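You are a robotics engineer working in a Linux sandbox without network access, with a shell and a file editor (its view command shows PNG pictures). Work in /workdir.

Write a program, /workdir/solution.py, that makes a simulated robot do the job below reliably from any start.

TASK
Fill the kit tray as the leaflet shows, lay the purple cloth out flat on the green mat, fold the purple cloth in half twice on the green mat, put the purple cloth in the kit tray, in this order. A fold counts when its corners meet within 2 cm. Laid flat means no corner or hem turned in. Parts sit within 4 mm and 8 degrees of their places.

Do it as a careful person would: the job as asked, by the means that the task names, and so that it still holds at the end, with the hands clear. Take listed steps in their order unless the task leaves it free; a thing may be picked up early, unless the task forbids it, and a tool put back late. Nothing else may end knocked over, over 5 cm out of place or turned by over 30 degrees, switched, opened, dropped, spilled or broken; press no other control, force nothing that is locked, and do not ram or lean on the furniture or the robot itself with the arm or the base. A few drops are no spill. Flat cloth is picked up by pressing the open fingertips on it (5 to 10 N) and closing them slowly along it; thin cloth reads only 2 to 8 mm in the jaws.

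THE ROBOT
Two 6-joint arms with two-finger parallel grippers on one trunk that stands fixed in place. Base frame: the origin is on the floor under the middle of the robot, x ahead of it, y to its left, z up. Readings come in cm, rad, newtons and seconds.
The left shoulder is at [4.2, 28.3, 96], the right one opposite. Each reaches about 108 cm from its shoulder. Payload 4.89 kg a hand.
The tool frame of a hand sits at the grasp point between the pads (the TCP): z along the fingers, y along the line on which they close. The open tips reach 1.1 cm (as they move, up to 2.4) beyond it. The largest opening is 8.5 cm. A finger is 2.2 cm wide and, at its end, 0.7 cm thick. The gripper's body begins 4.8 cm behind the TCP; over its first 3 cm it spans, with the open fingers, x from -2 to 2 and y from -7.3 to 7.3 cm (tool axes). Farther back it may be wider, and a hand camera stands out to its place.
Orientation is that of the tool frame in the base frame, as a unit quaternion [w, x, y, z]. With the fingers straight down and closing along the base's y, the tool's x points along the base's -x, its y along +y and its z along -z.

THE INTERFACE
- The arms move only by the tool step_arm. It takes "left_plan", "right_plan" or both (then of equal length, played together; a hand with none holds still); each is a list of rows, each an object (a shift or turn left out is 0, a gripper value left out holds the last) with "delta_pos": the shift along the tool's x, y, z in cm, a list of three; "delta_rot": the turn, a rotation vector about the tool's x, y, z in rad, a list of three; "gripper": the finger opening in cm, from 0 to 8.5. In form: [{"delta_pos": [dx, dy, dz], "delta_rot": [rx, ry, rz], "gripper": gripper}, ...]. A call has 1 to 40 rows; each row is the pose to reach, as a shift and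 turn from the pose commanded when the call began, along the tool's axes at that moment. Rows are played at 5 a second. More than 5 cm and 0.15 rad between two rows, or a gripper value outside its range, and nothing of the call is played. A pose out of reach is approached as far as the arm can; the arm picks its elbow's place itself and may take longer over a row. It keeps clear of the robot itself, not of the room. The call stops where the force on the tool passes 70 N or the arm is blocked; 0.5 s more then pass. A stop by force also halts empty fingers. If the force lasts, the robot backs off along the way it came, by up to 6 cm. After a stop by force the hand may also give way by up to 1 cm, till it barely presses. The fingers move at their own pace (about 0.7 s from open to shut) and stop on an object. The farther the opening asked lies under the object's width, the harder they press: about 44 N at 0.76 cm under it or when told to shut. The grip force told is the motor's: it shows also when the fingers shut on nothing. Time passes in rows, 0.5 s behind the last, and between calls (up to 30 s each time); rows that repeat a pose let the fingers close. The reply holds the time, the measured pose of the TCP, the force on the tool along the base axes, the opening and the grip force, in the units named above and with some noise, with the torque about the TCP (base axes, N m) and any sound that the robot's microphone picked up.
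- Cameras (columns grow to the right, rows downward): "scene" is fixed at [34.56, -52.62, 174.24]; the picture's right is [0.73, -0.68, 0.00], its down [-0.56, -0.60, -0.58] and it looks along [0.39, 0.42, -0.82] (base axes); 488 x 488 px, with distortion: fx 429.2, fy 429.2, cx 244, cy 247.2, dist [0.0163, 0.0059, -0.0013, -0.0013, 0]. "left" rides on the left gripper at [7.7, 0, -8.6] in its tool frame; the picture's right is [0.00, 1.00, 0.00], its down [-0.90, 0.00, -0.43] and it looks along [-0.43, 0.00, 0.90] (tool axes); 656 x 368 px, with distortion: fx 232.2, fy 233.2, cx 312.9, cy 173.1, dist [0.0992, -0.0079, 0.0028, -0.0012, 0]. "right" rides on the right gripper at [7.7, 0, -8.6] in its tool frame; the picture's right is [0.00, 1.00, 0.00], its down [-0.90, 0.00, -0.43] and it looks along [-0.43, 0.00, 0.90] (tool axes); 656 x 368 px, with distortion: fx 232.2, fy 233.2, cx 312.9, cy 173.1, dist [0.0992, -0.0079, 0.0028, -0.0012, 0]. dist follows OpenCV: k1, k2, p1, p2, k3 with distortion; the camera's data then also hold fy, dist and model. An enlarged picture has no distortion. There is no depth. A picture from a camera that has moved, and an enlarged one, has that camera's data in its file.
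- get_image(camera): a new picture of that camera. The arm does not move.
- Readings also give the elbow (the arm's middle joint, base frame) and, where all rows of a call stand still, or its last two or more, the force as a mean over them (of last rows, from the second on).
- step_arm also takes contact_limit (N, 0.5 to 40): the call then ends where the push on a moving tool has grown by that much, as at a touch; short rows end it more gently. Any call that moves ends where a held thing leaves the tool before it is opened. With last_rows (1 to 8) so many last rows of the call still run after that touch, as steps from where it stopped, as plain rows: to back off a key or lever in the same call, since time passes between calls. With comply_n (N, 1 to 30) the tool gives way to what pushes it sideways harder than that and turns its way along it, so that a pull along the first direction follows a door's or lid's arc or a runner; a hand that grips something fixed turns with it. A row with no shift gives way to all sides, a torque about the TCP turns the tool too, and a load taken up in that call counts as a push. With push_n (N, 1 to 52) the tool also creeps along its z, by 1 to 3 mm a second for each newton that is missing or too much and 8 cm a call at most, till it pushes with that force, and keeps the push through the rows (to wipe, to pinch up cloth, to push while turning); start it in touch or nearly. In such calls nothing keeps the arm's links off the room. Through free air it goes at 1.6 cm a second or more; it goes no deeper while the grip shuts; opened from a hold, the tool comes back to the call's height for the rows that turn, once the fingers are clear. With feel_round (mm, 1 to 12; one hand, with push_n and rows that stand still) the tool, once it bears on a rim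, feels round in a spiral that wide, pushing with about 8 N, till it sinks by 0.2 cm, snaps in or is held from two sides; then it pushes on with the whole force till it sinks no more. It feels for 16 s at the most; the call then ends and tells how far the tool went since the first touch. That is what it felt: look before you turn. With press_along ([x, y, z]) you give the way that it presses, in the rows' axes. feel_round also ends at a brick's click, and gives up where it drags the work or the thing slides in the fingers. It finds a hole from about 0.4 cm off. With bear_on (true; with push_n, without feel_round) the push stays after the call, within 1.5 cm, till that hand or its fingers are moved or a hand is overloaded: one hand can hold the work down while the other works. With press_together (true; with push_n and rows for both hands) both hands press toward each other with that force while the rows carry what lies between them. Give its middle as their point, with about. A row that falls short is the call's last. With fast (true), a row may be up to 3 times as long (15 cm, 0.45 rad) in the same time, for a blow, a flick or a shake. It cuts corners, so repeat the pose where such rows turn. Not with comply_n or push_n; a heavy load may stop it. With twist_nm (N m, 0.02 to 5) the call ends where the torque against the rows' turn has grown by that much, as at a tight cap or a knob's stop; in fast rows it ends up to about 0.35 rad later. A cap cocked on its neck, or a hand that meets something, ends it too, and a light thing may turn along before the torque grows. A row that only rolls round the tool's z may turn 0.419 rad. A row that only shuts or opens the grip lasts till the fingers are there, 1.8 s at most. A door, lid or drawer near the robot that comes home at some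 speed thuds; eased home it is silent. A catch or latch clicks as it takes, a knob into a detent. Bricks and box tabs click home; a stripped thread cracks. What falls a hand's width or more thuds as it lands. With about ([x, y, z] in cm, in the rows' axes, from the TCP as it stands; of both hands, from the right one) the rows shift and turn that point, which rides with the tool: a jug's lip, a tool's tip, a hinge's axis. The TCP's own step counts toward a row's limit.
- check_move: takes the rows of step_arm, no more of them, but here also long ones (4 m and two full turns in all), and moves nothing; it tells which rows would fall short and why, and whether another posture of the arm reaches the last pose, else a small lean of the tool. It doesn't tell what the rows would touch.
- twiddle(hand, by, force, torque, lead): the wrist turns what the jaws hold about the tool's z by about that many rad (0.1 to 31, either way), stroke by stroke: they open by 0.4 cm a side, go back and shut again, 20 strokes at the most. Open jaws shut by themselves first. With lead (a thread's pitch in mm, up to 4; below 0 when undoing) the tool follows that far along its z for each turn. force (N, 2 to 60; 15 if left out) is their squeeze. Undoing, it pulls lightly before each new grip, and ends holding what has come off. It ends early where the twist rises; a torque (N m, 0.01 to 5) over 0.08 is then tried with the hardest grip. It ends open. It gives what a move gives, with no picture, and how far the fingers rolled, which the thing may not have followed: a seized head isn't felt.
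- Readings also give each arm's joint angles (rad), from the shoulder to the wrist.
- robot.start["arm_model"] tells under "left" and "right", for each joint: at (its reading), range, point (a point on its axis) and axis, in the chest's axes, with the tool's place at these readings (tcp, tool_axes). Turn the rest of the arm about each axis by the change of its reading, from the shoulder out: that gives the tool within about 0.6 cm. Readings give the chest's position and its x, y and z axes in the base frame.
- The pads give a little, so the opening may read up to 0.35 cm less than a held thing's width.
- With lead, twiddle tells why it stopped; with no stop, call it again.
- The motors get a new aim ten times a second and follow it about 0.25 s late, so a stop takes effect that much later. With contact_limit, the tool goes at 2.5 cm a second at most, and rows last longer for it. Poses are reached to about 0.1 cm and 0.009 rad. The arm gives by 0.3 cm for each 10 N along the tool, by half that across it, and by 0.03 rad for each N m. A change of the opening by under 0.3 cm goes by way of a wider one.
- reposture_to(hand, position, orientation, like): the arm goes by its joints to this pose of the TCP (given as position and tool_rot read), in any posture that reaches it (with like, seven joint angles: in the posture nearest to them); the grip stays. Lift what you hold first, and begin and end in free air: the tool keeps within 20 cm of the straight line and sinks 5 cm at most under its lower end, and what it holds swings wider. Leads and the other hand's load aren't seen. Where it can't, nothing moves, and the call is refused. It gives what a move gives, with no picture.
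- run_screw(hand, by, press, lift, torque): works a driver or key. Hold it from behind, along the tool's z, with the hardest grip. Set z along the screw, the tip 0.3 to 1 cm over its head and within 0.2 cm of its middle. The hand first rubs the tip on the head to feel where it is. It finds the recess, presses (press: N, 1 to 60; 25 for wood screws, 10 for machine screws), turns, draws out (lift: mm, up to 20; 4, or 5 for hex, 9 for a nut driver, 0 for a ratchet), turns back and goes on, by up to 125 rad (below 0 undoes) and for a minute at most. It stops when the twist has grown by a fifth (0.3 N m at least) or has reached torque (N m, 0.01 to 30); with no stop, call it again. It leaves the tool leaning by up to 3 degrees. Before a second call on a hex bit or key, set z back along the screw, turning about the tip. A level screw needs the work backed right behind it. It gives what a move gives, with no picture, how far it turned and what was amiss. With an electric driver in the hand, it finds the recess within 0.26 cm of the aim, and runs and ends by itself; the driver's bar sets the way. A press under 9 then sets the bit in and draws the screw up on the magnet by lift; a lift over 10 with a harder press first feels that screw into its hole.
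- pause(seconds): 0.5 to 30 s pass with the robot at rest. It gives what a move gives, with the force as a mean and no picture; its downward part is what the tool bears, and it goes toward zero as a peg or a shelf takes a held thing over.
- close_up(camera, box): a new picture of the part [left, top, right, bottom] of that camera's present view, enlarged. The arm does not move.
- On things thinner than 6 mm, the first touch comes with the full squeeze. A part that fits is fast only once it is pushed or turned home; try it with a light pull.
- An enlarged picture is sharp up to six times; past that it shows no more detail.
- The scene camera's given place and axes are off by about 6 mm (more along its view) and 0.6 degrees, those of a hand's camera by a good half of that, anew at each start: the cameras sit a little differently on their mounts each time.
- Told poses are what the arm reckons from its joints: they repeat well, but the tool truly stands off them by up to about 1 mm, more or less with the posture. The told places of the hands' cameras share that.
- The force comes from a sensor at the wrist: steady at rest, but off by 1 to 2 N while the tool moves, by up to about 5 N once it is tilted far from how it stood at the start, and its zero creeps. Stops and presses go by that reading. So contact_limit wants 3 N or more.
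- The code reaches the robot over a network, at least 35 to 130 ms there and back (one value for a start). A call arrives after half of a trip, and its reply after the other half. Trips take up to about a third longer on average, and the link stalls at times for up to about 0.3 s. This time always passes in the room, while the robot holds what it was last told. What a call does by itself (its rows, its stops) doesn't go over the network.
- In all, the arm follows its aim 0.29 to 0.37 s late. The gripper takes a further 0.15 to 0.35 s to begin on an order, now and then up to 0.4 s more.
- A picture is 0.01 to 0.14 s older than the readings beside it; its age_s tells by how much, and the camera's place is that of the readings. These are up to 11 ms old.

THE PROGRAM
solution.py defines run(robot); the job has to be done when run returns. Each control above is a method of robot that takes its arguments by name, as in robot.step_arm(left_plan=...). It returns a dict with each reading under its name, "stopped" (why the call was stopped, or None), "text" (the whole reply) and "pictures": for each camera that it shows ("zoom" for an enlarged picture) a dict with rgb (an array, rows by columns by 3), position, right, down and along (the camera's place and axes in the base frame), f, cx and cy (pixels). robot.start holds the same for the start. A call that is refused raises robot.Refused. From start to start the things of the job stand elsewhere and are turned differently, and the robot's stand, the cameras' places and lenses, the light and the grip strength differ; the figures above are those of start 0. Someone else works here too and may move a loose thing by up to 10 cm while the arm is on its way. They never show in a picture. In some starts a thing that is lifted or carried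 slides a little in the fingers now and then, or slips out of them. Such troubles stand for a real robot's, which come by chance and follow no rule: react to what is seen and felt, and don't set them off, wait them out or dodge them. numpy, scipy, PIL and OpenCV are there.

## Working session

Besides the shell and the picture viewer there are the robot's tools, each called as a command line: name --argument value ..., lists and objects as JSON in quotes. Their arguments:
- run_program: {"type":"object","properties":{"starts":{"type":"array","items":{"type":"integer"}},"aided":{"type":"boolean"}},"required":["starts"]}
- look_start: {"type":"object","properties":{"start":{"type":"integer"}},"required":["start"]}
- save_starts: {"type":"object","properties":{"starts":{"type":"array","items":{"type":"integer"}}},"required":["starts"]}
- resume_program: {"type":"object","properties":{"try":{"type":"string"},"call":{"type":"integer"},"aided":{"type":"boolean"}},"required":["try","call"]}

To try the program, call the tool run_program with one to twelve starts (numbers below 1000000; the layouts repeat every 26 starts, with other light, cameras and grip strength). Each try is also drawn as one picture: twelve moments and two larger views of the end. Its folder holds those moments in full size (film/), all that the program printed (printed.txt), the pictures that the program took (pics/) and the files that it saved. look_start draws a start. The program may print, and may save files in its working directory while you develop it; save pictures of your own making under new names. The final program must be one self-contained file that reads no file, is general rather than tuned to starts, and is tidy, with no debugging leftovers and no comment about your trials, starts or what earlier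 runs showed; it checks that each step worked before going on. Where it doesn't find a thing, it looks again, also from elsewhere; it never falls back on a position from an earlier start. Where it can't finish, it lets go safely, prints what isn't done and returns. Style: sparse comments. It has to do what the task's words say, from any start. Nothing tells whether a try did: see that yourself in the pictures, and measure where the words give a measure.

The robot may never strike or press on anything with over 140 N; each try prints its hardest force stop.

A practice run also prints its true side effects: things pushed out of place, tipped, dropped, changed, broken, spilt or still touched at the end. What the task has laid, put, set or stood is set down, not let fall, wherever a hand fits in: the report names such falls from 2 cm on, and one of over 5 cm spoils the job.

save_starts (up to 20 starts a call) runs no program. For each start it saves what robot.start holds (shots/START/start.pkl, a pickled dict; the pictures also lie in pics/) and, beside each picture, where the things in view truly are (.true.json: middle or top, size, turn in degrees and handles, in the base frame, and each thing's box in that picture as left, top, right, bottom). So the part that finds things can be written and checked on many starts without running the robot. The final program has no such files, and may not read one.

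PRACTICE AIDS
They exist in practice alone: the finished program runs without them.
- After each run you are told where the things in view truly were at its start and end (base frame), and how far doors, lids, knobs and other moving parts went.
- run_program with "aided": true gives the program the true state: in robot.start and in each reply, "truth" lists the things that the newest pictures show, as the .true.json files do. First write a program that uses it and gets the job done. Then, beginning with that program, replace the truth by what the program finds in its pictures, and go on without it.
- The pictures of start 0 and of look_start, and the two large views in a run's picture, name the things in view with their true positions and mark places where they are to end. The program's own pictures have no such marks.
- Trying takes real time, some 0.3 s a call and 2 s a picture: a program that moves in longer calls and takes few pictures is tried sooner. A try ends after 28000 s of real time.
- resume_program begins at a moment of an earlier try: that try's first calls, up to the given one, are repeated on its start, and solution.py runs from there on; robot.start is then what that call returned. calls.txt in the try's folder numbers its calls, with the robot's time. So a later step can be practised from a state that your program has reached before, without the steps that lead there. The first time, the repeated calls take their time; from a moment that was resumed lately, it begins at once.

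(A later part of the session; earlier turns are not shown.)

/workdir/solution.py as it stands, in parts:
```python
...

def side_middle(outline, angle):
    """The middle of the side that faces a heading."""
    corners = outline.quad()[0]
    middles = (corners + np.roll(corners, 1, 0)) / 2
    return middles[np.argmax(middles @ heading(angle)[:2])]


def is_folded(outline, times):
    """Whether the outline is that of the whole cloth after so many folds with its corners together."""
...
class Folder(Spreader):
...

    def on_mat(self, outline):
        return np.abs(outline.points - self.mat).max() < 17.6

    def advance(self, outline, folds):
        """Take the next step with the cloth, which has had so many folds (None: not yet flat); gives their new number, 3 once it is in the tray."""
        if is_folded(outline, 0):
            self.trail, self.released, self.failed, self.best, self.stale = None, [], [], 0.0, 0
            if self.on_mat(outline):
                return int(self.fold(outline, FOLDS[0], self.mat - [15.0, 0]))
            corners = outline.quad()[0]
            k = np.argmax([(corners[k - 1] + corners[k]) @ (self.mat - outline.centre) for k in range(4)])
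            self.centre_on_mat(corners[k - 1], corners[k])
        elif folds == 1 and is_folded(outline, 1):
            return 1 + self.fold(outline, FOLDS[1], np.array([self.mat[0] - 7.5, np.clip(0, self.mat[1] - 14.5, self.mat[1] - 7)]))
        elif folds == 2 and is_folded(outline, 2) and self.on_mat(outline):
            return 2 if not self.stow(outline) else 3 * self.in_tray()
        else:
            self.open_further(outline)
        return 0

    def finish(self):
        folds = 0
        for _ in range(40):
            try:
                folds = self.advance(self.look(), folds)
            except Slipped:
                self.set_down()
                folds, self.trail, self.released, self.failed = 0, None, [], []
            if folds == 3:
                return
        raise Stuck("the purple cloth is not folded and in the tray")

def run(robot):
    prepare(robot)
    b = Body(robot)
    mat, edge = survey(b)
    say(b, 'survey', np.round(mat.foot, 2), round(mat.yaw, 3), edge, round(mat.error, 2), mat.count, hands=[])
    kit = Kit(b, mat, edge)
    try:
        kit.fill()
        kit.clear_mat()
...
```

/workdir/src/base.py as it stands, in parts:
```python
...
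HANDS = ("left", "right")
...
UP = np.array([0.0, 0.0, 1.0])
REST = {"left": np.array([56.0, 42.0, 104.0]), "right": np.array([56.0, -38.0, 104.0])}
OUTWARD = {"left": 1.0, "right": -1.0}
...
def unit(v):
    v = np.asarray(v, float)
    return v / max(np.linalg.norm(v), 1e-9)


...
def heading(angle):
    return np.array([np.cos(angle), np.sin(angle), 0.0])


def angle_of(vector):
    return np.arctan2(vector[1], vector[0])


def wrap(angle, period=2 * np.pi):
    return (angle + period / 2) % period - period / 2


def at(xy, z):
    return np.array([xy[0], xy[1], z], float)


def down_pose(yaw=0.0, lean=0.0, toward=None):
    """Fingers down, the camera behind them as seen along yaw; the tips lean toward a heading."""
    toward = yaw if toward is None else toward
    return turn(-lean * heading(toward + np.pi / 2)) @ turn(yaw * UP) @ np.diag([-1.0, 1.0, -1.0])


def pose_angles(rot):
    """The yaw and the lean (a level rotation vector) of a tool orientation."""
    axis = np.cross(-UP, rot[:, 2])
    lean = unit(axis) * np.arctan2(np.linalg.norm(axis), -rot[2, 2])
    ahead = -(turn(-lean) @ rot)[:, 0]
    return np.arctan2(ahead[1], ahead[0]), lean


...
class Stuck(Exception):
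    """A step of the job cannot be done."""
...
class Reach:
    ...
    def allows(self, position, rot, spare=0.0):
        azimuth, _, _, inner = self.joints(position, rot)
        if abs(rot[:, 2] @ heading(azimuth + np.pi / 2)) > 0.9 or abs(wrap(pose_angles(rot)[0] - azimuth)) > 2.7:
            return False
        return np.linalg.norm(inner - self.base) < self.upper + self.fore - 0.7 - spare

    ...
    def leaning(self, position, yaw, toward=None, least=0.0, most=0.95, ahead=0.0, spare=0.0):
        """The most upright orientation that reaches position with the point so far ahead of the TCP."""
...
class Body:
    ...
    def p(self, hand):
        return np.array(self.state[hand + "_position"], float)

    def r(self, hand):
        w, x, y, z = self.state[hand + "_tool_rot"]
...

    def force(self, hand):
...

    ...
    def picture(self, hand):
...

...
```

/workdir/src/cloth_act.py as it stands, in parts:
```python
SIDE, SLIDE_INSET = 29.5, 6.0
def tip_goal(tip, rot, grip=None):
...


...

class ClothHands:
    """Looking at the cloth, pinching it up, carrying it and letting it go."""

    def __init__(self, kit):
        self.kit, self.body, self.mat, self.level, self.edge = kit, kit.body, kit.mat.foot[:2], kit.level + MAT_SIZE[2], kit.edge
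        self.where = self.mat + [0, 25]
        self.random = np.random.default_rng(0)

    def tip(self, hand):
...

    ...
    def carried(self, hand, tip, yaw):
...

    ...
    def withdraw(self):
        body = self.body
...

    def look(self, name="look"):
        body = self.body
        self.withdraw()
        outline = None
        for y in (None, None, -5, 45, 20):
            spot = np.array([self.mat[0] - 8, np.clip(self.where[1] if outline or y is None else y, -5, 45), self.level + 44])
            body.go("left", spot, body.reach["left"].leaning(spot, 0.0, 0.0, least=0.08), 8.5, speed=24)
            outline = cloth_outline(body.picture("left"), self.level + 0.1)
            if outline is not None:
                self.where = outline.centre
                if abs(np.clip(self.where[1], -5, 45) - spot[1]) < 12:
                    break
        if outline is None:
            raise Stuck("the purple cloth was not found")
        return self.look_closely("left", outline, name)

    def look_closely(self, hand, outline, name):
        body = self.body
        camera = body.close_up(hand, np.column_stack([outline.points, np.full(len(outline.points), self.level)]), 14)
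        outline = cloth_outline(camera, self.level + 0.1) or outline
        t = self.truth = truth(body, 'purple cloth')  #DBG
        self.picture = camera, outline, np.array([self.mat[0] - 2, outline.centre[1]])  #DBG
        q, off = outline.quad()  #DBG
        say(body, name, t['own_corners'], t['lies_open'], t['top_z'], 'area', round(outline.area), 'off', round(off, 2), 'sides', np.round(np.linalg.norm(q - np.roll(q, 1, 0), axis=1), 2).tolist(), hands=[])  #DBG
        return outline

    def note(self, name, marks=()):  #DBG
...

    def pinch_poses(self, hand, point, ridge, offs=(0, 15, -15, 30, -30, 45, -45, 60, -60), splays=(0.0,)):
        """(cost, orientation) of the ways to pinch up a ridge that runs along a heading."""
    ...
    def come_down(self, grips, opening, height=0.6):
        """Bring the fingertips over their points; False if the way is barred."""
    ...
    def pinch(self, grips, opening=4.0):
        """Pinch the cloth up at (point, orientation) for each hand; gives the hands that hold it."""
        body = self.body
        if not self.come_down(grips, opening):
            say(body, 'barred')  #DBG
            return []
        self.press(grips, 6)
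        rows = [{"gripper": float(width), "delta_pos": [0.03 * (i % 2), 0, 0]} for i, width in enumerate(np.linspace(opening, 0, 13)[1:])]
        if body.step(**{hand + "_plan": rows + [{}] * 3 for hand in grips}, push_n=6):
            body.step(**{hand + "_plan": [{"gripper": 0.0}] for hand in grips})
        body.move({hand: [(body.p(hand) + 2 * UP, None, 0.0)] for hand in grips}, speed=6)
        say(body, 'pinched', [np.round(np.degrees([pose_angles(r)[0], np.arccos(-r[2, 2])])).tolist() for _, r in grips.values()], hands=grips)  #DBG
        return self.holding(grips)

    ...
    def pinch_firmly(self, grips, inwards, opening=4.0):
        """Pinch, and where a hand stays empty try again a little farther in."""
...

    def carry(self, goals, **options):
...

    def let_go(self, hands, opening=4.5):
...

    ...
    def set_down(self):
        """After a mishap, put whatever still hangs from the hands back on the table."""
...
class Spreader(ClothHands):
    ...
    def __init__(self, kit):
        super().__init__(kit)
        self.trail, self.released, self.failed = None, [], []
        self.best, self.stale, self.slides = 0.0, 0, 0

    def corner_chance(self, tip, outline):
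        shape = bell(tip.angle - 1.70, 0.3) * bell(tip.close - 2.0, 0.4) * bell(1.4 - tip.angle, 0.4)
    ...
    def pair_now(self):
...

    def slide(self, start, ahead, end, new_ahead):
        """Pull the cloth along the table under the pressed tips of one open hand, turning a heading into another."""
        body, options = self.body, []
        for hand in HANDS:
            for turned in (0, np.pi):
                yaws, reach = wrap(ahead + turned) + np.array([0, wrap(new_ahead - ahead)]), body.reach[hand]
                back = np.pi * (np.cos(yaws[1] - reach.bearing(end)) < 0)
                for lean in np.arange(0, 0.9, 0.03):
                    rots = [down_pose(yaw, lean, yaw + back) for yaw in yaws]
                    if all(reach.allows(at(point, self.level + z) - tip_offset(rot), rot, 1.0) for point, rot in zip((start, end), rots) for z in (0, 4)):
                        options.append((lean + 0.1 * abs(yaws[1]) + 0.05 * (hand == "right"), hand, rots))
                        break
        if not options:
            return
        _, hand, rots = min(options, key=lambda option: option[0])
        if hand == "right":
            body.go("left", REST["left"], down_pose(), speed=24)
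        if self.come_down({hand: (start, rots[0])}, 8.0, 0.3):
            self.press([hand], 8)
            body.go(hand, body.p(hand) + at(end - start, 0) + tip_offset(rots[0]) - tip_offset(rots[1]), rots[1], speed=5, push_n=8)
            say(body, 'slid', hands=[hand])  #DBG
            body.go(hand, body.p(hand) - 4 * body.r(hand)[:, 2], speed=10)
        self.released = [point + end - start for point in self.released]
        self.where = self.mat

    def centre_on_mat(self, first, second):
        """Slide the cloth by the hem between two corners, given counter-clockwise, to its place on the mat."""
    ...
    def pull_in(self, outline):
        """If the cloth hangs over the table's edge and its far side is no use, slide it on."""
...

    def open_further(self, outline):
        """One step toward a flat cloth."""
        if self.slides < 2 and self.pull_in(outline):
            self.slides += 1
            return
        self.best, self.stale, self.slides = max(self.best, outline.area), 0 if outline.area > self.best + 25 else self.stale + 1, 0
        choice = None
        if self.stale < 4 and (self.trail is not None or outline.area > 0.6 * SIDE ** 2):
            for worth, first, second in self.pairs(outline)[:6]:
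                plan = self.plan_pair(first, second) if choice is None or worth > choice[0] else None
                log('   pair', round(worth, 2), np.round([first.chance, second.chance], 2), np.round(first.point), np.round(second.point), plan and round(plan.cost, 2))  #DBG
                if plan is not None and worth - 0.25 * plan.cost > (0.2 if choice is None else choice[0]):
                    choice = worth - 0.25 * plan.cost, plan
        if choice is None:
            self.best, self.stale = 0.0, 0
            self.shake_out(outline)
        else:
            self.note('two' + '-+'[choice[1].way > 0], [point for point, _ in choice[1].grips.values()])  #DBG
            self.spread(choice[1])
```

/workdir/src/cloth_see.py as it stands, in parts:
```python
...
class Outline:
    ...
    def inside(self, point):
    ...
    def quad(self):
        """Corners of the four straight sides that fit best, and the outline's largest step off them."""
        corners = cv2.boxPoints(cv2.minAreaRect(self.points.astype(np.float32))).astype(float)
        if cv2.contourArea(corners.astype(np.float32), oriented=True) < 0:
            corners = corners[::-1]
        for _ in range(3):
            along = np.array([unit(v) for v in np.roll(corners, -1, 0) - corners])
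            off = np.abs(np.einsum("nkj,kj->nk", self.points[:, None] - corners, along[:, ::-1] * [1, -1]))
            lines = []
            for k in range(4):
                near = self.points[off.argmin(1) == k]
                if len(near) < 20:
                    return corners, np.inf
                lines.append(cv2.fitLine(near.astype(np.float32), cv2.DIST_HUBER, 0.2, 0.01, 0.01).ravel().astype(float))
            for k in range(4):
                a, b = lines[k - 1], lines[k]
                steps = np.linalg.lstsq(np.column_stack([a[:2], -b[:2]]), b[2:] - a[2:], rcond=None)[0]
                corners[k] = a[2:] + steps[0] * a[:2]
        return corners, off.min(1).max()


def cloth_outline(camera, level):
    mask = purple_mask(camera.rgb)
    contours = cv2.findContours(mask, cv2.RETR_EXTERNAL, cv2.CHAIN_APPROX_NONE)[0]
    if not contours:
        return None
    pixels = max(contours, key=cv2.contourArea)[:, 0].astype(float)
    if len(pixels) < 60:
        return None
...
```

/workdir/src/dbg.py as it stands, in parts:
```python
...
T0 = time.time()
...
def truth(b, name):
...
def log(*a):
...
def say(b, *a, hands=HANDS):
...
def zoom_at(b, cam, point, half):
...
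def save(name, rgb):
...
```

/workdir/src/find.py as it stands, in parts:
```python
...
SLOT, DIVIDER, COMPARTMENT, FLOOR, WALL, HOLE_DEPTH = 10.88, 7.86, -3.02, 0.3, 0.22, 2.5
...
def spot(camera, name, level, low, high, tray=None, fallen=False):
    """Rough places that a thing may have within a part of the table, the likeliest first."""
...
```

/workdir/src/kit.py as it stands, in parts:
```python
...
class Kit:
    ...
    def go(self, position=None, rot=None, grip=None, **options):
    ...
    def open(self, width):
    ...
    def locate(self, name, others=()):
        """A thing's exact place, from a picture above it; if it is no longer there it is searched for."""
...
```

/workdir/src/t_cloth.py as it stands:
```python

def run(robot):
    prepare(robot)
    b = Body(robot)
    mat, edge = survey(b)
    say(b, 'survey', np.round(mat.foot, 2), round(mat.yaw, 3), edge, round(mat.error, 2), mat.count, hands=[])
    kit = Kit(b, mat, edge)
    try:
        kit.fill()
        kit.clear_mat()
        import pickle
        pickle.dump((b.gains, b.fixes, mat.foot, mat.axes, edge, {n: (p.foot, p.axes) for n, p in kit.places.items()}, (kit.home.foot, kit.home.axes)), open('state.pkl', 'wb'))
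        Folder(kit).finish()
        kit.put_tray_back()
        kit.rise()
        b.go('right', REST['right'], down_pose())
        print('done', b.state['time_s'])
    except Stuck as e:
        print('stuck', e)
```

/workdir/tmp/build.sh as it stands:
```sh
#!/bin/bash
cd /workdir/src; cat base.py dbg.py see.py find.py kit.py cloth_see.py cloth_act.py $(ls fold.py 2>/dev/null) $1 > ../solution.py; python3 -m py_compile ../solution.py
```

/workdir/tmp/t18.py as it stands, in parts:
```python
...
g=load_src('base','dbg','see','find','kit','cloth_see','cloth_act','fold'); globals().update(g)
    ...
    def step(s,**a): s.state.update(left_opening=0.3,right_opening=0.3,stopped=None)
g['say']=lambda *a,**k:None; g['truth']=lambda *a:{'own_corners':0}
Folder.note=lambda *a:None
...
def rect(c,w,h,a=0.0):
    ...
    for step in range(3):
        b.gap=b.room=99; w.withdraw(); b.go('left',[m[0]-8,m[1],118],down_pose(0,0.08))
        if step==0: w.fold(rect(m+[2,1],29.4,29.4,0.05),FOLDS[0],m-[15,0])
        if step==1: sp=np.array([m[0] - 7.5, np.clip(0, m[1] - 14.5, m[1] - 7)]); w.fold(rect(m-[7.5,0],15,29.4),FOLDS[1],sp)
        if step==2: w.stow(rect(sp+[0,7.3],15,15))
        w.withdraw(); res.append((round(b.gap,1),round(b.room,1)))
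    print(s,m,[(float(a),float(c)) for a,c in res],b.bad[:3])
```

```bash
cd /workdir && cp src/cloth_act.py src/old/cloth_act_v3.py && cp src/fold.py src/old/fold_v1.py && python3 - <<'EOF'
import re
s=open('src/cloth_act.py').read()
s=s.replace('''            spot = np.array([self.mat[0] - 8, np.clip(self.where[1] if outline or y is None else y, -5, 45), self.level + 44])
            body.go("left", spot, body.reach["left"].leaning(spot, 0.0, 0.0, least=0.08), 8.5, speed=24)
''','''            spot = np.array([self.mat[0] - 12, np.clip(self.where[1] if outline or y is None else y, -5, 45), self.level + 42])
            while not body.reach["left"].allows(spot, down_pose()):
                spot[0] -= 1
            body.go("left", spot, down_pose(), 8.5, speed=24)
''')
s=s.replace('def slide(self, start, ahead, end, new_ahead):','def slide(self, start, ahead, end, new_ahead, opening=8.0):').replace('self.come_down({hand: (start, rots[0])}, 8.0, 0.3)','self.come_down({hand: (start, rots[0])}, opening, 0.3)')
s=s.replace("say(body, 'slid', hands=[hand])  #DBG","say(body, 'slid', np.round(end - start), round(np.degrees(np.arccos(-rots[0][2, 2]))), hands=[hand])  #DBG")
s=s.replace('''        rows = [{"gripper": float(width)''','''        log('   torque', [(np.round(body.r(hand).T @ body.state[hand + '_torque'], 3).tolist(), np.round(body.r(hand).T @ body.force(hand), 1).tolist()) for hand in grips])  #DBG
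        rows = [{"gripper": float(width)''')
s=s.replace('''        self.best, self.stale, self.slides = 0.0, 0, 0

    def corner''','''        self.best, self.stale, self.slides, self.rubs = 0.0, 0, 0, []

    def corner''')
s=s.replace('''    def open_further(self, outline):
        """One step toward a flat cloth."""
        if self.slides < 2 and self.pull_in(outline):
            self.slides += 1
            return
        self.best, self.stale, self.slides = max(self.best, outline.area), 0 if outline.area > self.best + 25 else self.stale + 1, 0
''','''    def on_mat(self, outline):
        return np.abs(outline.points - self.mat).max() < 17.6

    def recentre(self, outline):
        corners = outline.quad()[0]
        k = np.argmax([(corners[k - 1] + corners[k]) @ (self.mat - outline.centre) for k in range(4)])
        self.centre_on_mat(corners[k - 1], corners[k])

    def smooth_out(self, outline):
        """Draw a nearly flat cloth so that what is turned in trails and unrolls; False if that is no use."""
        corners, off = outline.quad()
        sides = corners - np.roll(corners, 1, 0)
        lengths = np.linalg.norm(sides, axis=1)
        if outline.area < 0.78 * SIDE ** 2 or off > 3 or lengths.min() < 22 or lengths.max() > SIDE + 2:
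            return False
        short = [SIDE - lengths[np.argsort(np.abs(sides[:, axis]))[2:]].min() for axis in (0, 1)]
        flaws = outline.flaws()
        if self.rubs[-1:] in (["near"], ["left"]):
            self.rubs.append("back")
            self.recentre(outline)
        elif "near" not in self.rubs or (short[0] > 1.2 and self.rubs.count("near") < 2):
            self.rubs.append("near")
            way = angle_of(side_middle(outline, np.pi) - side_middle(outline, 0))
            start = side_middle(outline, np.pi) - 7 * heading(way)[:2]
            self.slide(start, way, np.array([self.edge + 2.5, self.mat[1]]), np.pi)
        elif short[1] > 1.2 and "left" not in self.rubs:
            self.rubs.append("left")
            start = side_middle(outline, np.pi / 2) - [0, 4]
            self.slide(start, np.pi / 2, start + [0, 11], np.pi / 2)
        elif flaws.max() > 0.45 and self.rubs.count("corner") < 3:
            self.rubs.append("corner")
            corner = corners[flaws.argmax()]
            way = angle_of(corner - outline.centre)
            start = corner - (2.2 + max(-outline.inside(corner), 0)) * heading(way)[:2]
            self.slide(start, way, start + 3.5 * heading(way)[:2], way, 1.0)
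        else:
            return False
        log('   rub', self.rubs, np.round(short, 1), np.round(flaws, 1))  #DBG
        return True

    def open_further(self, outline):
        """One step toward a flat cloth."""
        if self.slides < 2 and self.pull_in(outline):
            self.slides += 1
            self.rubs += ["back"] * len(self.rubs[-1:])
            return
        self.slides = 0
        if self.smooth_out(outline):
            return
        self.best, self.stale, self.rubs = max(self.best, outline.area), 0 if outline.area > self.best + 25 else self.stale + 1, []
''')
s=s.replace('''class ClothHands:''','''def side_middle(outline, angle):
    """The middle of the side that faces a heading."""
    corners = outline.quad()[0]
    middles = (corners + np.roll(corners, 1, 0)) / 2
    return middles[np.argmax((middles - corners.mean(0)) @ heading(angle)[:2])]


class ClothHands:''')
s=s.replace("'sides', np.round(np.linalg.norm(q - np.roll(q, 1, 0), axis=1), 2).tolist(), hands=[])","'sides', np.round(np.linalg.norm(q - np.roll(q, 1, 0), axis=1), 2).tolist(), 'flaws', np.round(outline.flaws(), 2).tolist(), hands=[])")
open('src/cloth_act.py','w').write(s)

s=open('src/cloth_see.py').read()
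s=s.replace('''        return corners, off.min(1).max()
''','''        return corners, off.min(1).max()

    def flaws(self):
        """For each corner of the quad, how far the outline near it strays from the straight sides."""
        corners = self.quad()[0]
        across = np.array([unit(v) for v in np.roll(corners, -1, 0) - corners])[:, ::-1] * [1, -1]
        off = np.abs(np.einsum("nkj,kj->nk", self.points[:, None] - corners, across)).min(1)
        apart = np.linalg.norm(self.points[:, None] - corners, axis=-1)
        return np.array([max(off[apart.argmin(1) == k].max(initial=0), 0.7 * apart[:, k].min()) for k in range(4)])
''')
open('src/cloth_see.py','w').write(s)
EOF
cat > src/fold.py <<'EOF'


FOLDS = (
    SimpleNamespace(yaws=(np.pi / 2, np.pi / 2), leans=(0.0, 0.0), inset=2.2, bias=0.0, opening=4.0),
    SimpleNamespace(yaws=(-np.pi / 2, np.pi / 2), leans=(0.22, 0.22), inset=2.0, bias=0.25, opening=4.0),
)
LAY_PATH = ((-23, 18), (-20, 13), (-14, 7), (-5, 3), (0, 1.5))
EDGE_PATH = ((-2.5, 18), (-2.5, 9), (4, 5), (12, 3), (20.5, 1.2))
STOW_PATH = ((-16, 20), (-16, 15.5), (-10, 11), (-4, 4.5), (0, 1.2))


def is_folded(outline, times):
    """Whether the outline is that of the whole cloth after so many folds with its corners together."""
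    corners, off = outline.quad()
    sides = np.sort(np.linalg.norm(corners - np.roll(corners, 1, 0), axis=1))
    if times == 0:
        return outline.flaws().max() < 0.55 and outline.area > 0.965 * SIDE ** 2 and np.abs(sides - SIDE).max() < 0.9
    return off < 1.2 and np.abs(sides - SIDE / np.array([2, 2, times, times]) - 0.3).max() < 1.5


class Folder(Spreader):
    """Folds the cloth by lifting it along its middle line and laying it down double."""

    def held_at(self, hand, tip, yaw, lean):
        return tip_goal(tip, down_pose(yaw, lean)) if lean else self.carried(hand, tip, yaw)

    def ridge_pose(self, hand, point, yaw, lean=0.0):
        poses = [rot for _, rot in self.pinch_poses(hand, point, yaw, (0,), (lean,)) if abs(wrap(pose_angles(rot)[0] - yaw)) < 0.1]
        if not poses:
            raise Stuck("the purple cloth is out of reach")
        return poses[0]

    def hang_double(self, outline, fold):
        """Lift the cloth by the middles of its left and right sides; gives half the hands' span, or None if it was not pinched up."""
        body = self.body
        ends = side_middle(outline, np.pi / 2), side_middle(outline, -np.pi / 2)
        skew, grips = wrap(angle_of(ends[0] - ends[1]) - np.pi / 2), {}
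        inwards = {hand: -OUTWARD[hand] * heading(np.pi / 2 + skew)[:2] for hand in HANDS}
        for hand, end, yaw, lean in zip(HANDS, ends, fold.yaws, fold.leans):
            point = end + fold.inset * inwards[hand] - fold.bias * heading(skew)[:2]
            grips[hand] = point, down_pose(yaw + skew, lean) if lean else self.ridge_pose(hand, point, yaw + skew)
        self.note('fold', [point for point, _ in grips.values()])  #DBG
        if len(self.pinch_firmly(grips, inwards, fold.opening)) < 2:
            self.let_go(HANDS, 4.0)
            return None
        self.carry({hand: [self.held_at(hand, at(self.tip(hand), self.level + 18), yaw + skew, lean)] for hand, yaw, lean in zip(HANDS, fold.yaws, fold.leans)}, speed=12)
        self.carry({hand: [(body.p(hand) - 2 * at(inwards[hand], 0), None, None)] for hand in HANDS}, speed=1.5, contact_limit=3)
        half = self.pair_now()[2] - 0.25
        say(body, 'hanging', round(2 * half - np.linalg.norm(grips['left'][0] - grips['right'][0]), 2), truth(body, 'purple cloth')['own_corners'])  #DBG
        save('hang', zoom_at(body, 'scene', self.pair_now()[0] - 8 * UP, 18).rgb)  #DBG
        return half

    def fold_once(self, outline):
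        """Fold the cloth and lay it lengthwise away from the robot, so that both hands reach its middle."""
        half = self.hang_double(outline, FOLDS[0])
        if half is None:
            return False
        middle, angle, _, yaws = self.pair_now()
        spine = np.array([self.mat[0] - 1.5, np.clip(0, self.mat[1] - 15, self.mat[1]), self.level])
        stations = [spine + [0, -s, z] for s, z in LAY_PATH]
        stations = [(middle + t * (stations[0] - middle), (1 - t) * angle, t) for t in (0.25, 0.5, 0.75)] + [(point, 0.0, 1.0) for point in stations]
        self.carry({"left": [self.carried("left", point + half * heading(line), line) for point, line, _ in stations],
                    "right": [self.held_at("right", point - half * heading(line), line, 0.3 * t) for point, line, t in stations]}, speed=10)
        say(self.body, 'laid double')  #DBG
        self.let_go(HANDS, 4.0)
        self.body.go("right", self.body.p("right") + [-8, -4, 5])
        self.where = spine[:2] + [0, 7]
        return True

    def fold_again(self, outline):
        """Fold the cloth again; drawing it up over the table's edge keeps its hems from rolling under."""
        fold = FOLDS[1]
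        half = self.hang_double(outline, fold)
        if half is None:
            return False
        y = np.clip(3, self.mat[1] - 8, self.mat[1] + 8)
        self.carry({hand: [self.held_at(hand, np.array([self.edge + x, y + OUTWARD[hand] * half, self.level + z]), yaw, lean) for x, z in EDGE_PATH]
                    for hand, yaw, lean in zip(HANDS, fold.yaws, fold.leans)}, speed=10)
        say(self.body, 'laid double')  #DBG
        self.let_go(HANDS, 4.0)
        self.where = np.array([self.edge + 13, y])
        return True

    def stow(self, outline):
        """Take the folded cloth by its fold and lay it in the tray's large compartment; False if it was not pinched up."""
        body, reach, tray = self.body, self.body.reach["right"], self.kit.places["tray"]
        spine, inward = side_middle(outline, 0), unit(side_middle(outline, np.pi) - side_middle(outline, 0))
        yaw, point = angle_of(-inward) + np.pi / 2, spine + 1.2 * inward
        self.note('stow', [point])  #DBG
        body.go("left", REST["left"], down_pose(), speed=24)
        if not self.pinch_firmly({"right": (point, self.ridge_pose("right", point, yaw))}, {"right": 0.6 * inward}):
            self.let_go(["right"])
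            return False
        self.carry({"right": [self.carried("right", at(point, self.level + 20), yaw), self.carried("right", at(point, self.level + 29), yaw)]}, speed=12)
        say(body, 'hanging', truth(body, 'purple cloth')['own_corners'], hands=['right'])  #DBG
        save('hang', zoom_at(body, 'scene', self.tip('right') - 8 * UP, 14).rgb)  #DBG
        yaw = wrap(tray.yaw + np.pi / 2, np.pi)
        way = min((yaw - np.pi / 2, yaw + np.pi / 2), key=lambda way: not reach.allows(tray([0, COMPARTMENT, 20]) - 10 * heading(way), down_pose(yaw)))
        end = tray([0, COMPARTMENT, FLOOR]) + 6.8 * heading(way)
        self.carry({"right": [self.carried("right", end + s * heading(way) + z * UP, yaw) for s, z in ((STOW_PATH[0][0], 29), *STOW_PATH)]}, speed=10)
        say(body, 'stowed', round(np.degrees(yaw)), round(np.degrees(way)), hands=['right'])  #DBG
        self.let_go(["right"], 3.0)
        self.where = end[:2]
        return True

    def in_tray(self):
        tray = self.kit.locate("tray")
        outline = cloth_outline(self.body.picture("right"), self.level + 0.1)
        if outline is None:
            return False
        outline = self.look_closely("right", outline, 'in tray')
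        self.note('tray')  #DBG
        return True  #DBG
        return is_folded(outline, 2) and np.abs((outline.points - tray([0, COMPARTMENT, 0])[:2]) @ tray.axes[:2, :2]).max() < 10.6

    def advance(self, outline, folds):
        """Take the next step with the cloth, which has had so many folds; gives their new number, 3 once it is in the tray."""
        if is_folded(outline, 0):
            self.trail, self.released, self.failed, self.best, self.stale = None, [], [], 0.0, 0
            if self.on_mat(outline):
                self.rubs = []
                return int(self.fold_once(outline))
            self.recentre(outline)
        elif folds == 1 and is_folded(outline, 1):
            return 1 + self.fold_again(outline)
        elif folds == 2 and is_folded(outline, 2) and self.on_mat(outline):
            return 2 if not self.stow(outline) else 3 * self.in_tray()
        else:
            self.open_further(outline)
        return 0

    def finish(self):
        folds = 0
        for _ in range(60):
            try:
                folds = self.advance(self.look(), folds)
            except Slipped:
                self.set_down()
                folds, self.trail, self.released, self.failed = 0, None, [], []
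            if folds == 3:
                return
            if time.time() - T0 > LIMIT and not folds:  #DBG
                break  #DBG
        raise Stuck("the purple cloth is not folded and in the tray")
EOF
sed -i 's/^def run(robot):/LIMIT = 2500\ndef run(robot):/' src/t_cloth.py
tmp/build.sh t_cloth.py && python3 - <<'EOF'
s=open('/workdir/tmp/t18.py').read()
a=s.index('        if step==0'); b=s.index('        w.withdraw(); res')
s=s[:a]+'''        if step==0: w.fold_once(rect(m+[2,1],29.4,29.4,0.05))
        if step==1: w.fold_again(rect(np.array([m[0]-1.5,w.where[1]]),29.4,15,0.05))
        if step==2: w.stow(rect(w.where,15,15))
'''+s[b:]
s=s.replace("g['say']=","g['save']=g['log']=lambda *a:None; g['zoom_at']=lambda *a:SimpleNamespace(rgb=0); g['say']=").replace("b.go('left',[m[0]-8,m[1],118],down_pose(0,0.08))","b.go('left',[m[0]-18,m[1],116],down_pose())")
open('/workdir/tmp/t18.py','w').write(s)
EOF
python3 tmp/t18.py
```

```text
0 [81.5 11.5] [(5.0, 14.1), (3.5, 11.3), (34.4, 8.0)] []
1 [81.5 -3.5] [(4.1, 14.4), (3.5, 20.6), (25.3, 2.6)] []
2 [81.5 11.5] [(5.0, 15.4), (3.5, 13.0), (34.4, 2.6)] []
3 [81.5  1.5] [(5.0, 13.5), (3.5, 18.2), (30.1, 8.0)] []
4 [81.5  6.5] [(5.0, 14.3), (3.5, 14.2), (34.9, 2.6)] []
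5 [81.5 11.5] [(5.0, 15.6), (3.5, 13.0), (34.4, 2.6)] []
6 [81.5  1.5] [(5.0, 14.5), (3.5, 18.9), (30.1, 2.6)] []
7 [81.5 11.5] [(5.0, 14.6), (3.5, 12.2), (34.4, 2.6)] []
8 [86.5 -3.5] [(1.9, 14.5), (3.5, 20.9), (26.8, 2.6)] []
9 [86.5 -3.5] [(1.9, 14.2), (3.5, 21.3), (26.8, 2.6)] []
10 [81.5 11.5] [(5.0, 13.8), (3.5, 11.0), (34.4, 8.0)] []
11 [81.5  6.5] [(5.0, 15.2), (3.5, 13.9), (34.9, 8.0)] []
12 [86.5 11.5] [(1.9, 12.6), (3.5, 11.2), (36.9, 2.6)] []
13 [81.5  6.5] [(5.0, 12.7), (3.5, 12.1), (34.9, 2.6)] []
14 [81.5 -3.5] [(4.1, 13.5), (3.5, 20.9), (25.3, 8.0)] []
15 [81.5 11.5] [(5.0, 14.8), (3.5, 11.0), (34.4, 2.6)] []
16 [81.5 11.5] [(5.0, 14.7), (3.5, 11.3), (34.4, 8.0)] []
17 [81.5  6.5] [(5.0, 14.8), (3.5, 13.1), (34.9, 2.6)] []
18 [81.5 11.5] [(5.0, 17.7), (3.5, 12.0), (34.4, 8.0)] []
19 [81.5  1.5] [(5.0, 15.1), (3.5, 19.2), (30.1, 2.6)] []
20 [81.5  1.5] [(5.0, 13.5), (3.5, 15.9), (30.1, 8.0)] []
21 [81.5 16.5] [(4.8, 13.8), (3.5, 14.4), (30.3, 2.6)] []
22 [81.5  6.5] [(5.0, 16.5), (3.5, 14.7), (34.9, 8.0)] []
23 [81.5 16.5] [(4.8, 19.3), (3.5, 15.2), (30.3, 2.6)] []
24 [86.5 16.5] [(1.9, 10.1), (3.5, 14.4), (32.8, 8.0)] []
25 [86.5 11.5] [(1.9, 12.6), (3.5, 11.7), (36.9, 2.6)] []
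```

run_program --starts '[1,2,3,4,8,24,9,12,21,15,18,25]' --aided true

```text
start 1: the program ran to its end; ended at 985 s after 512 calls; force stops 0; side effects: none; picture: runs/038_start1/film.png
truly, at the start (base frame, cm): kit tray middle [84.0, -22.9, 75.9], turned 103.0 degrees; foam block middle [75.9, -53.7, 76.1], turned -15.0 degrees; blue spray bottle middle [70.4, -43.9, 78.8], turned 166.0 degrees; green refill bottle middle [101.5, -51.1, 78.1], turned -144.0 degrees; yellow swab tube middle [84.5, -68.3, 77.6], turned 148.0 degrees; red lens brush middle [84.6, -73.8, 77.9], turned 101.0 degrees; purple cloth middle [80.1, 20.7, 76.0], its own corners [[74.2, 27.6, 74.7], [78.9, 19.8, 74.1], [74.9, 18.1, 74.6], [88.0, 29.6, 74.1]], 24% lying open; green mat top [81.5, -3.5, 74.2], turned -90.0 degrees; kit tray top [87.0, -22.3, 74.5], turned 103.0 degrees
truly, at the end (base frame, cm): kit tray middle [80.1, -49.3, 75.7], turned 103.0 degrees; foam block middle [69.4, -51.7, 76.5], turned 103.0 degrees; blue spray bottle middle [71.0, -59.1, 80.8], turned 91.0 degrees; green refill bottle middle [69.9, -53.8, 80.1], turned 144.0 degrees; yellow swab tube middle [68.8, -48.9, 79.6], turned -91.0 degrees; red lens brush middle [67.7, -44.1, 79.9], turned -110.0 degrees; purple cloth middle [82.5, 11.8, 75.8], its own corners [[80.6, 23.9, 76.0], [78.4, 26.5, 76.1], [77.0, 9.6, 74.9], [77.8, -3.0, 74.3]], 31% lying open; green mat top [81.5, -3.5, 74.2], turned -90.0 degrees; kit tray top [83.0, -48.6, 74.3], turned 103.0 degrees
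stuck the purple cloth is not folded and in the tray

start 2: the program ran to its end; ended at 724 s after 355 calls; force stops 0; side effects: none; picture: runs/038_start2/film.png
truly, at the start (base frame, cm): kit tray middle [82.8, -11.1, 75.9], turned 114.0 degrees; foam block middle [89.3, -39.9, 76.1], turned -180.0 degrees; blue spray bottle middle [64.7, -46.7, 78.8], turned -10.0 degrees; green refill bottle middle [84.7, -47.3, 78.1], turned 45.0 degrees; yellow swab tube middle [72.6, -38.9, 77.6], turned 111.0 degrees; red lens brush middle [71.8, -51.4, 77.9], turned 143.0 degrees; purple cloth middle [85.3, 40.8, 76.1], its own corners [[79.4, 48.3, 74.1], [83.7, 41.5, 74.1], [80.3, 36.9, 74.1], [96.7, 46.6, 74.1]], 28% lying open; green mat top [81.5, 11.5, 74.2], turned -90.0 degrees; kit tray top [85.5, -9.9, 74.5], turned 114.0 degrees
truly, at the end (base frame, cm): kit tray middle [81.2, -37.5, 75.7], turned 113.0 degrees; foam block middle [71.3, -41.6, 76.5], turned 113.0 degrees; blue spray bottle middle [74.3, -48.6, 80.8], turned -71.0 degrees; green refill bottle middle [72.1, -43.6, 80.1], turned -17.0 degrees; yellow swab tube middle [70.0, -38.8, 79.6], turned -140.0 degrees; red lens brush middle [68.2, -34.4, 79.9], turned -100.0 degrees; purple cloth middle [68.2, 9.9, 73.2], its own corners [[60.0, -5.7, 68.2], [77.0, -0.5, 74.3], [81.2, 25.2, 74.3], [60.3, 21.9, 66.9]], 66% lying open; green mat top [81.5, 11.5, 74.2], turned -90.0 degrees; kit tray top [84.0, -36.3, 74.3], turned 113.0 degrees; leaflet middle [115.1, -5.5, 87.3], turned -96.0 degrees
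stuck the purple cloth is not folded and in the tray

start 3: the program ran to its end; ended at 912 s after 457 calls; force stops 0; side effects: none; picture: runs/038_start3/film.png
truly, at the start (base frame, cm): kit tray middle [78.3, -19.9, 75.9], turned -176.0 degrees; foam block middle [84.4, -50.6, 76.1], turned -13.0 degrees; blue spray bottle middle [83.4, -61.6, 78.8], turned 119.0 degrees; green refill bottle middle [66.2, -38.6, 78.1], turned -152.0 degrees; yellow swab tube middle [65.3, -49.9, 77.6], turned -24.0 degrees; red lens brush middle [65.7, -54.3, 77.9], turned 0.0 degrees; purple cloth middle [85.3, 29.1, 76.4], its own corners [[80.3, 36.4, 74.8], [83.4, 28.4, 74.1], [78.7, 25.6, 74.1], [93.6, 36.1, 74.1]], 22% lying open; green mat top [81.5, 1.5, 74.2], turned -90.0 degrees; kit tray top [78.1, -16.9, 74.5], turned -176.0 degrees
truly, at the end (base frame, cm): kit tray middle [75.5, -45.0, 75.7], turned -176.0 degrees; foam block middle [76.1, -55.8, 76.5], turned -176.0 degrees; blue spray bottle middle [83.7, -55.3, 80.8], turned 137.0 degrees; green refill bottle middle [78.3, -55.7, 80.1], turned -151.0 degrees; yellow swab tube middle [73.0, -56.1, 79.6], turned -11.0 degrees; red lens brush middle [68.2, -56.4, 79.9], turned 60.0 degrees; purple cloth middle [71.1, 0.2, 75.1], its own corners [[61.9, -7.4, 75.3], [70.2, 12.6, 75.3], [79.7, 14.7, 74.7], [78.4, -9.7, 74.3]], 46% lying open; green mat top [81.5, 1.5, 74.2], turned -90.0 degrees; kit tray top [75.3, -42.0, 74.3], turned -176.0 degrees
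stuck the purple cloth is not folded and in the tray

start 4: the program ran to its end; ended at 921 s after 494 calls; force stops 0; side effects: kit cloth is still touched; picture: runs/038_start4/film.png
truly, at the start (base frame, cm): kit tray middle [80.1, -14.8, 75.9], turned 177.0 degrees; foam block middle [77.0, -37.9, 76.1], turned 173.0 degrees; blue spray bottle middle [95.4, -39.1, 78.8], turned -38.0 degrees; green refill bottle middle [81.2, -46.7, 78.1], turned -132.0 degrees; yellow swab tube middle [90.1, -48.1, 77.6], turned -105.0 degrees; red lens brush middle [77.9, -61.6, 77.9], turned -10.0 degrees; purple cloth middle [83.8, 37.0, 76.1], its own corners [[77.3, 44.8, 74.9], [81.2, 37.3, 74.2], [80.7, 23.9, 74.4], [93.5, 45.4, 74.1]], 33% lying open; green mat top [81.5, 6.5, 74.2], turned -90.0 degrees; kit tray top [80.2, -11.8, 74.5], turned 177.0 degrees
truly, at the end (base frame, cm): kit tray middle [75.4, -40.1, 75.7], turned 177.0 degrees; foam block middle [74.8, -50.9, 76.5], turned 177.0 degrees; blue spray bottle middle [82.3, -51.3, 80.8], turned -42.0 degrees; green refill bottle middle [76.9, -51.1, 80.1], turned -132.0 degrees; yellow swab tube middle [71.7, -50.7, 79.6], turned -104.0 degrees; red lens brush middle [66.9, -50.5, 79.9], turned 2.0 degrees; purple cloth middle [54.1, 37.0, 85.4], its own corners [[59.6, 37.1, 77.8], [49.1, 34.8, 68.8], [55.5, 39.8, 79.5], [56.5, 37.6, 101.1]], 17% lying open; green mat top [81.5, 6.5, 74.2], turned -90.0 degrees; kit tray top [75.5, -37.1, 74.3], turned 177.0 degrees; leaflet middle [113.5, -10.3, 87.3], turned -84.0 degrees
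stuck the purple cloth is not folded and in the tray

start 8: the program ran to its end; ended at 1022 s after 579 calls; force stops 0; side effects: none; picture: runs/038_start8/film.png
truly, at the start (base frame, cm): kit tray middle [92.2, -25.0, 75.9], turned 104.0 degrees; foam block middle [88.5, -46.5, 76.1], turned 8.0 degrees; blue spray bottle middle [71.2, -57.0, 78.8], turned 175.0 degrees; green refill bottle middle [86.1, -57.2, 78.1], turned -169.0 degrees; yellow swab tube middle [91.9, -56.3, 77.6], turned 34.0 degrees; red lens brush middle [79.8, -65.7, 77.9], turned 72.0 degrees; purple cloth middle [85.7, 20.5, 76.2], its own corners [[79.9, 28.3, 74.5], [84.4, 20.1, 74.1], [81.9, 18.2, 78.8], [92.7, 29.0, 74.1]], 25% lying open; green mat top [86.5, -3.5, 74.2], turned -90.0 degrees; kit tray top [95.1, -24.3, 74.5], turned 104.0 degrees
truly, at the end (base frame, cm): kit tray middle [85.0, -49.4, 75.7], turned 104.0 degrees; foam block middle [74.4, -51.9, 76.5], turned 104.0 degrees; blue spray bottle middle [76.3, -59.3, 80.8], turned 112.0 degrees; green refill bottle middle [74.9, -54.0, 80.1], turned 118.0 degrees; yellow swab tube middle [73.7, -49.1, 79.6], turned -32.0 degrees; red lens brush middle [72.5, -44.4, 79.9], turned -166.0 degrees; purple cloth middle [72.4, -4.8, 72.7], its own corners [[84.6, 10.5, 74.3], [85.7, -16.7, 75.9], [66.1, -20.7, 66.3], [66.1, 8.6, 63.7]], 64% lying open; green mat top [86.5, -3.5, 74.2], turned -90.0 degrees; kit tray top [87.9, -48.6, 74.3], turned 104.0 degrees; leaflet middle [123.4, -27.4, 87.3], turned -83.0 degrees
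stuck the purple cloth is not folded and in the tray

start 24: the program ran to its end; ended at 986 s after 512 calls; force stops 0; side effects: none; picture: runs/038_start24/film.png
truly, at the start (base frame, cm): kit tray middle [84.5, -14.5, 75.7], turned -90.0 degrees; foam block middle [93.0, -30.8, 76.1], turned 175.0 degrees; blue spray bottle middle [88.7, -38.5, 78.8], turned -26.0 degrees; green refill bottle middle [70.3, -30.9, 78.1], turned -7.0 degrees; yellow swab tube middle [84.6, -49.3, 77.6], turned 95.0 degrees; red lens brush middle [100.6, -43.7, 77.9], turned 56.0 degrees; purple cloth middle [83.6, 47.4, 76.2], its own corners [[74.9, 52.6, 75.6], [81.7, 45.3, 74.3], [79.3, 42.7, 76.0], [86.1, 58.2, 74.1]], 24% lying open; green mat top [86.5, 16.5, 74.2], turned -90.0 degrees; kit tray top [81.5, -14.5, 74.3], turned -90.0 degrees
truly, at the end (base frame, cm): kit tray middle [84.4, -14.4, 75.7], turned -90.0 degrees; foam block middle [95.3, -14.5, 76.5], turned -91.0 degrees; blue spray bottle middle [95.4, -6.9, 80.8], turned 63.0 degrees; green refill bottle middle [95.4, -12.3, 80.1], turned 72.0 degrees; yellow swab tube middle [95.3, -17.5, 79.6], turned -170.0 degrees; red lens brush middle [95.3, -22.3, 79.9], turned 146.0 degrees; purple cloth middle [78.6, -15.9, 75.4], its own corners [[84.9, -8.0, 74.9], [82.2, -7.4, 75.2], [81.4, -7.7, 74.7], [82.9, -8.3, 75.0]], 25% lying open; green mat top [86.5, 16.5, 74.2], turned -90.0 degrees; kit tray top [81.4, -14.4, 74.3], turned -90.0 degrees
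done 985.5

start 9: the program ran to its end; ended at 835 s after 440 calls; force stops 0; side effects: none; picture: runs/038_start9/film.png
truly, at the start (base frame, cm): kit tray middle [86.0, -27.0, 75.9], turned 146.0 degrees; foam block middle [108.1, -55.8, 76.1], turned -23.0 degrees; blue spray bottle middle [86.4, -73.0, 78.8], turned -39.0 degrees; green refill bottle middle [88.2, -66.2, 78.1], turned -16.0 degrees; yellow swab tube middle [88.2, -49.9, 77.6], turned 122.0 degrees; red lens brush middle [79.5, -66.4, 77.9], turned 105.0 degrees; purple cloth middle [83.0, 25.0, 76.0], its own corners [[74.5, 29.1, 74.8], [81.5, 23.7, 74.1], [80.1, 18.2, 74.1], [87.7, 35.8, 74.1]], 25% lying open; green mat top [86.5, -3.5, 74.2], turned -90.0 degrees; kit tray top [87.7, -24.5, 74.5], turned 146.0 degrees
truly, at the end (base frame, cm): kit tray middle [86.1, -27.0, 75.9], turned 147.0 degrees; foam block middle [80.0, -36.1, 76.6], turned 147.0 degrees; blue spray bottle middle [86.4, -40.3, 80.9], turned -20.0 degrees; green refill bottle middle [81.8, -37.3, 80.2], turned -33.0 degrees; yellow swab tube middle [77.5, -34.4, 79.7], turned 90.0 degrees; red lens brush middle [73.5, -31.8, 80.1], turned 90.0 degrees; purple cloth middle [84.7, -25.7, 76.1], its own corners [[88.6, -15.8, 74.7], [77.1, -28.1, 76.8], [88.6, -24.0, 74.8], [84.5, -16.4, 75.0]], 29% lying open; green mat top [86.5, -3.5, 74.2], turned -90.0 degrees; kit tray top [87.7, -24.5, 74.5], turned 147.0 degrees
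done 834.7

start 12: the program ran to its end; ended at 928 s after 500 calls; force stops 0; side effects: none; picture: runs/038_start12/film.png
truly, at the start (base frame, cm): kit tray middle [91.4, -17.0, 75.8], turned 76.0 degrees; foam block middle [69.8, -36.9, 76.1], turned 95.0 degrees; blue spray bottle middle [78.1, -42.4, 78.8], turned -17.0 degrees; green refill bottle middle [87.5, -39.6, 78.1], turned -91.0 degrees; yellow swab tube middle [98.0, -40.0, 77.6], turned -172.0 degrees; red lens brush middle [85.5, -49.3, 77.9], turned -161.0 degrees; purple cloth middle [83.5, 44.8, 76.0], its own corners [[74.2, 46.1, 74.2], [80.3, 42.5, 74.4], [81.2, 38.2, 74.1], [85.2, 56.1, 74.1]], 26% lying open; green mat top [86.5, 11.5, 74.2], turned -90.0 degrees; kit tray top [94.3, -17.7, 74.4], turned 76.0 degrees
truly, at the end (base frame, cm): kit tray middle [85.0, -36.0, 75.7], turned 76.0 degrees; foam block middle [74.4, -33.4, 76.5], turned 76.0 degrees; blue spray bottle middle [72.5, -40.8, 80.8], turned 59.0 degrees; green refill bottle middle [73.8, -35.6, 80.1], turned -22.0 degrees; yellow swab tube middle [75.1, -30.5, 79.6], turned -96.0 degrees; red lens brush middle [76.4, -25.9, 79.9], turned -81.0 degrees; purple cloth middle [86.1, 8.1, 75.7], its own corners [[94.1, 23.1, 74.3], [83.7, 14.4, 75.6], [82.4, -11.5, 76.2], [81.7, 17.2, 76.4]], 32% lying open; green mat top [86.5, 11.5, 74.2], turned -90.0 degrees; kit tray top [87.9, -36.7, 74.3], turned 76.0 degrees; leaflet middle [123.4, -18.3, 87.3], turned -99.0 degrees
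stuck the purple cloth is not folded and in the tray

start 21: the program ran to its end; ended at 552 s after 306 calls; force stops 0; side effects: none; picture: runs/038_start21/film.png
truly, at the start (base frame, cm): kit tray middle [81.1, -4.6, 75.9], turned 93.0 degrees; foam block middle [88.3, -26.5, 76.1], turned -15.0 degrees; blue spray bottle middle [65.6, -37.9, 78.8], turned 38.0 degrees; green refill bottle middle [93.7, -41.5, 78.1], turned 169.0 degrees; yellow swab tube middle [69.7, -48.7, 77.6], turned -112.0 degrees; red lens brush middle [88.5, -45.0, 77.9], turned -136.0 degrees; purple cloth middle [81.4, 46.7, 76.0], its own corners [[71.6, 50.9, 75.5], [77.4, 46.9, 74.1], [81.8, 34.8, 74.1], [88.6, 56.3, 74.1]], 29% lying open; green mat top [81.5, 16.5, 74.2], turned -90.0 degrees; kit tray top [84.1, -4.5, 74.5], turned 93.0 degrees
truly, at the end (base frame, cm): kit tray middle [81.1, -4.7, 75.9], turned 94.0 degrees; foam block middle [70.3, -5.4, 76.6], turned 94.0 degrees; blue spray bottle middle [70.8, -13.1, 80.9], turned 128.0 degrees; green refill bottle middle [70.4, -7.7, 80.3], turned -98.0 degrees; yellow swab tube middle [70.1, -2.5, 79.8], turned -12.0 degrees; red lens brush middle [69.8, 2.3, 80.2], turned -40.0 degrees; purple cloth middle [83.4, -5.1, 75.0], its own corners [[89.9, 3.3, 75.5], [88.3, 3.2, 74.9], [88.7, 3.0, 74.8], [88.4, 2.4, 74.7]], 27% lying open; green mat top [81.5, 16.5, 74.2], turned -90.0 degrees; kit tray top [84.1, -4.5, 74.5], turned 94.0 degrees
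done 551.9

start 15: the program ran to its end; ended at 983 s after 561 calls; force stops 0; side effects: none; picture: runs/038_start15/film.png
truly, at the start (base frame, cm): kit tray middle [85.4, -10.5, 75.9], turned 139.0 degrees; foam block middle [76.7, -54.0, 76.1], turned 10.0 degrees; blue spray bottle middle [73.7, -44.2, 78.8], turned 12.0 degrees; green refill bottle middle [68.8, -34.2, 78.1], turned 68.0 degrees; yellow swab tube middle [90.9, -39.3, 77.6], turned -157.0 degrees; red lens brush middle [97.9, -51.9, 77.9], turned 10.0 degrees; purple cloth middle [78.4, 35.9, 76.2], its own corners [[72.9, 43.3, 74.1], [75.1, 36.5, 74.1], [73.7, 35.6, 78.9], [84.8, 45.6, 74.1]], 26% lying open; green mat top [81.5, 11.5, 74.2], turned -90.0 degrees; kit tray top [87.3, -8.3, 74.5], turned 139.0 degrees
truly, at the end (base frame, cm): kit tray middle [81.5, -39.8, 75.7], turned 139.0 degrees; foam block middle [74.3, -47.9, 76.5], turned 139.0 degrees; blue spray bottle middle [80.0, -52.8, 80.8], turned -27.0 degrees; green refill bottle middle [75.9, -49.3, 80.1], turned 20.0 degrees; yellow swab tube middle [72.0, -45.9, 79.6], turned 160.0 degrees; red lens brush middle [68.4, -42.7, 79.9], turned -29.0 degrees; purple cloth middle [70.1, 11.6, 73.9], its own corners [[84.5, -2.7, 74.9], [83.3, 25.0, 75.2], [61.4, 25.0, 67.8], [63.4, -2.2, 74.1]], 83% lying open; green mat top [81.5, 11.5, 74.2], turned -90.0 degrees; kit tray top [83.4, -37.5, 74.3], turned 139.0 degrees
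stuck the purple cloth is not folded and in the tray

start 18: the program ran to its end; ended at 618 s after 348 calls; force stops 0; side effects: none; picture: runs/038_start18/film.png
truly, at the start (base frame, cm): kit tray middle [81.1, -12.2, 75.8], turned -115.0 degrees; foam block middle [78.7, -38.7, 76.1], turned 2.0 degrees; blue spray bottle middle [82.7, -46.5, 78.8], turned 166.0 degrees; green refill bottle middle [65.0, -37.5, 78.1], turned 78.0 degrees; yellow swab tube middle [98.9, -45.9, 77.6], turned 74.0 degrees; red lens brush middle [68.0, -51.1, 77.9], turned -179.0 degrees; purple cloth middle [79.8, 41.8, 76.1], its own corners [[73.4, 47.3, 75.0], [79.8, 42.2, 74.3], [74.2, 39.2, 75.8], [85.7, 51.2, 74.1]], 24% lying open; green mat top [81.5, 11.5, 74.2], turned -90.0 degrees; kit tray top [78.4, -10.9, 74.5], turned -115.0 degrees
truly, at the end (base frame, cm): kit tray middle [81.1, -12.0, 75.8], turned -115.0 degrees; foam block middle [90.8, -16.7, 76.6], turned -116.0 degrees; blue spray bottle middle [94.0, -10.0, 81.0], turned -127.0 degrees; green refill bottle middle [91.7, -14.8, 80.3], turned 143.0 degrees; yellow swab tube middle [89.4, -19.4, 79.7], turned 142.0 degrees; red lens brush middle [87.5, -23.8, 80.0], turned -104.0 degrees; purple cloth middle [77.8, -11.2, 75.2], its own corners [[86.5, -7.2, 75.8], [87.0, -9.3, 75.8], [87.2, -8.6, 75.8], [86.6, -7.4, 75.7]], 26% lying open; green mat top [81.5, 11.5, 74.2], turned -90.0 degrees; kit tray top [78.4, -10.7, 74.5], turned -115.0 degrees
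done 618.2

start 25: the program ran to its end; ended at 818 s after 447 calls; force stops 0; side effects: none; picture: runs/038_start25/film.png
truly, at the start (base frame, cm): kit tray middle [85.3, -16.8, 75.8], turned 177.0 degrees; foam block middle [88.1, -37.2, 76.1], turned 0.0 degrees; blue spray bottle middle [74.0, -44.1, 78.8], turned 128.0 degrees; green refill bottle middle [91.7, -45.4, 78.1], turned -66.0 degrees; yellow swab tube middle [73.8, -34.8, 77.6], turned 16.0 degrees; red lens brush middle [79.2, -50.5, 77.9], turned -142.0 degrees; purple cloth middle [94.0, 36.6, 75.7], its own corners [[85.3, 42.3, 74.3], [92.8, 37.0, 74.1], [95.7, 22.5, 75.4], [101.7, 47.6, 74.1]], 34% lying open; green mat top [86.5, 11.5, 74.2], turned -90.0 degrees; kit tray top [85.5, -13.8, 74.5], turned 177.0 degrees
truly, at the end (base frame, cm): kit tray middle [80.2, -36.3, 75.7], turned 178.0 degrees; foam block middle [79.8, -47.3, 76.5], turned 178.0 degrees; blue spray bottle middle [87.3, -47.6, 80.8], turned 127.0 degrees; green refill bottle middle [81.9, -47.4, 80.1], turned -66.0 degrees; yellow swab tube middle [76.8, -47.1, 79.6], turned -9.0 degrees; red lens brush middle [71.9, -47.0, 79.9], turned -137.0 degrees; purple cloth middle [84.0, 7.6, 75.5], its own corners [[84.7, 24.3, 74.8], [80.0, 15.6, 74.3], [81.9, -12.5, 75.6], [87.8, 7.7, 74.3]], 40% lying open; green mat top [86.5, 11.5, 74.2], turned -90.0 degrees; kit tray top [80.3, -33.3, 74.3], turned 178.0 degrees; leaflet middle [119.2, -26.0, 87.3], turned -100.0 degrees
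stuck the purple cloth is not folded and in the tray
```

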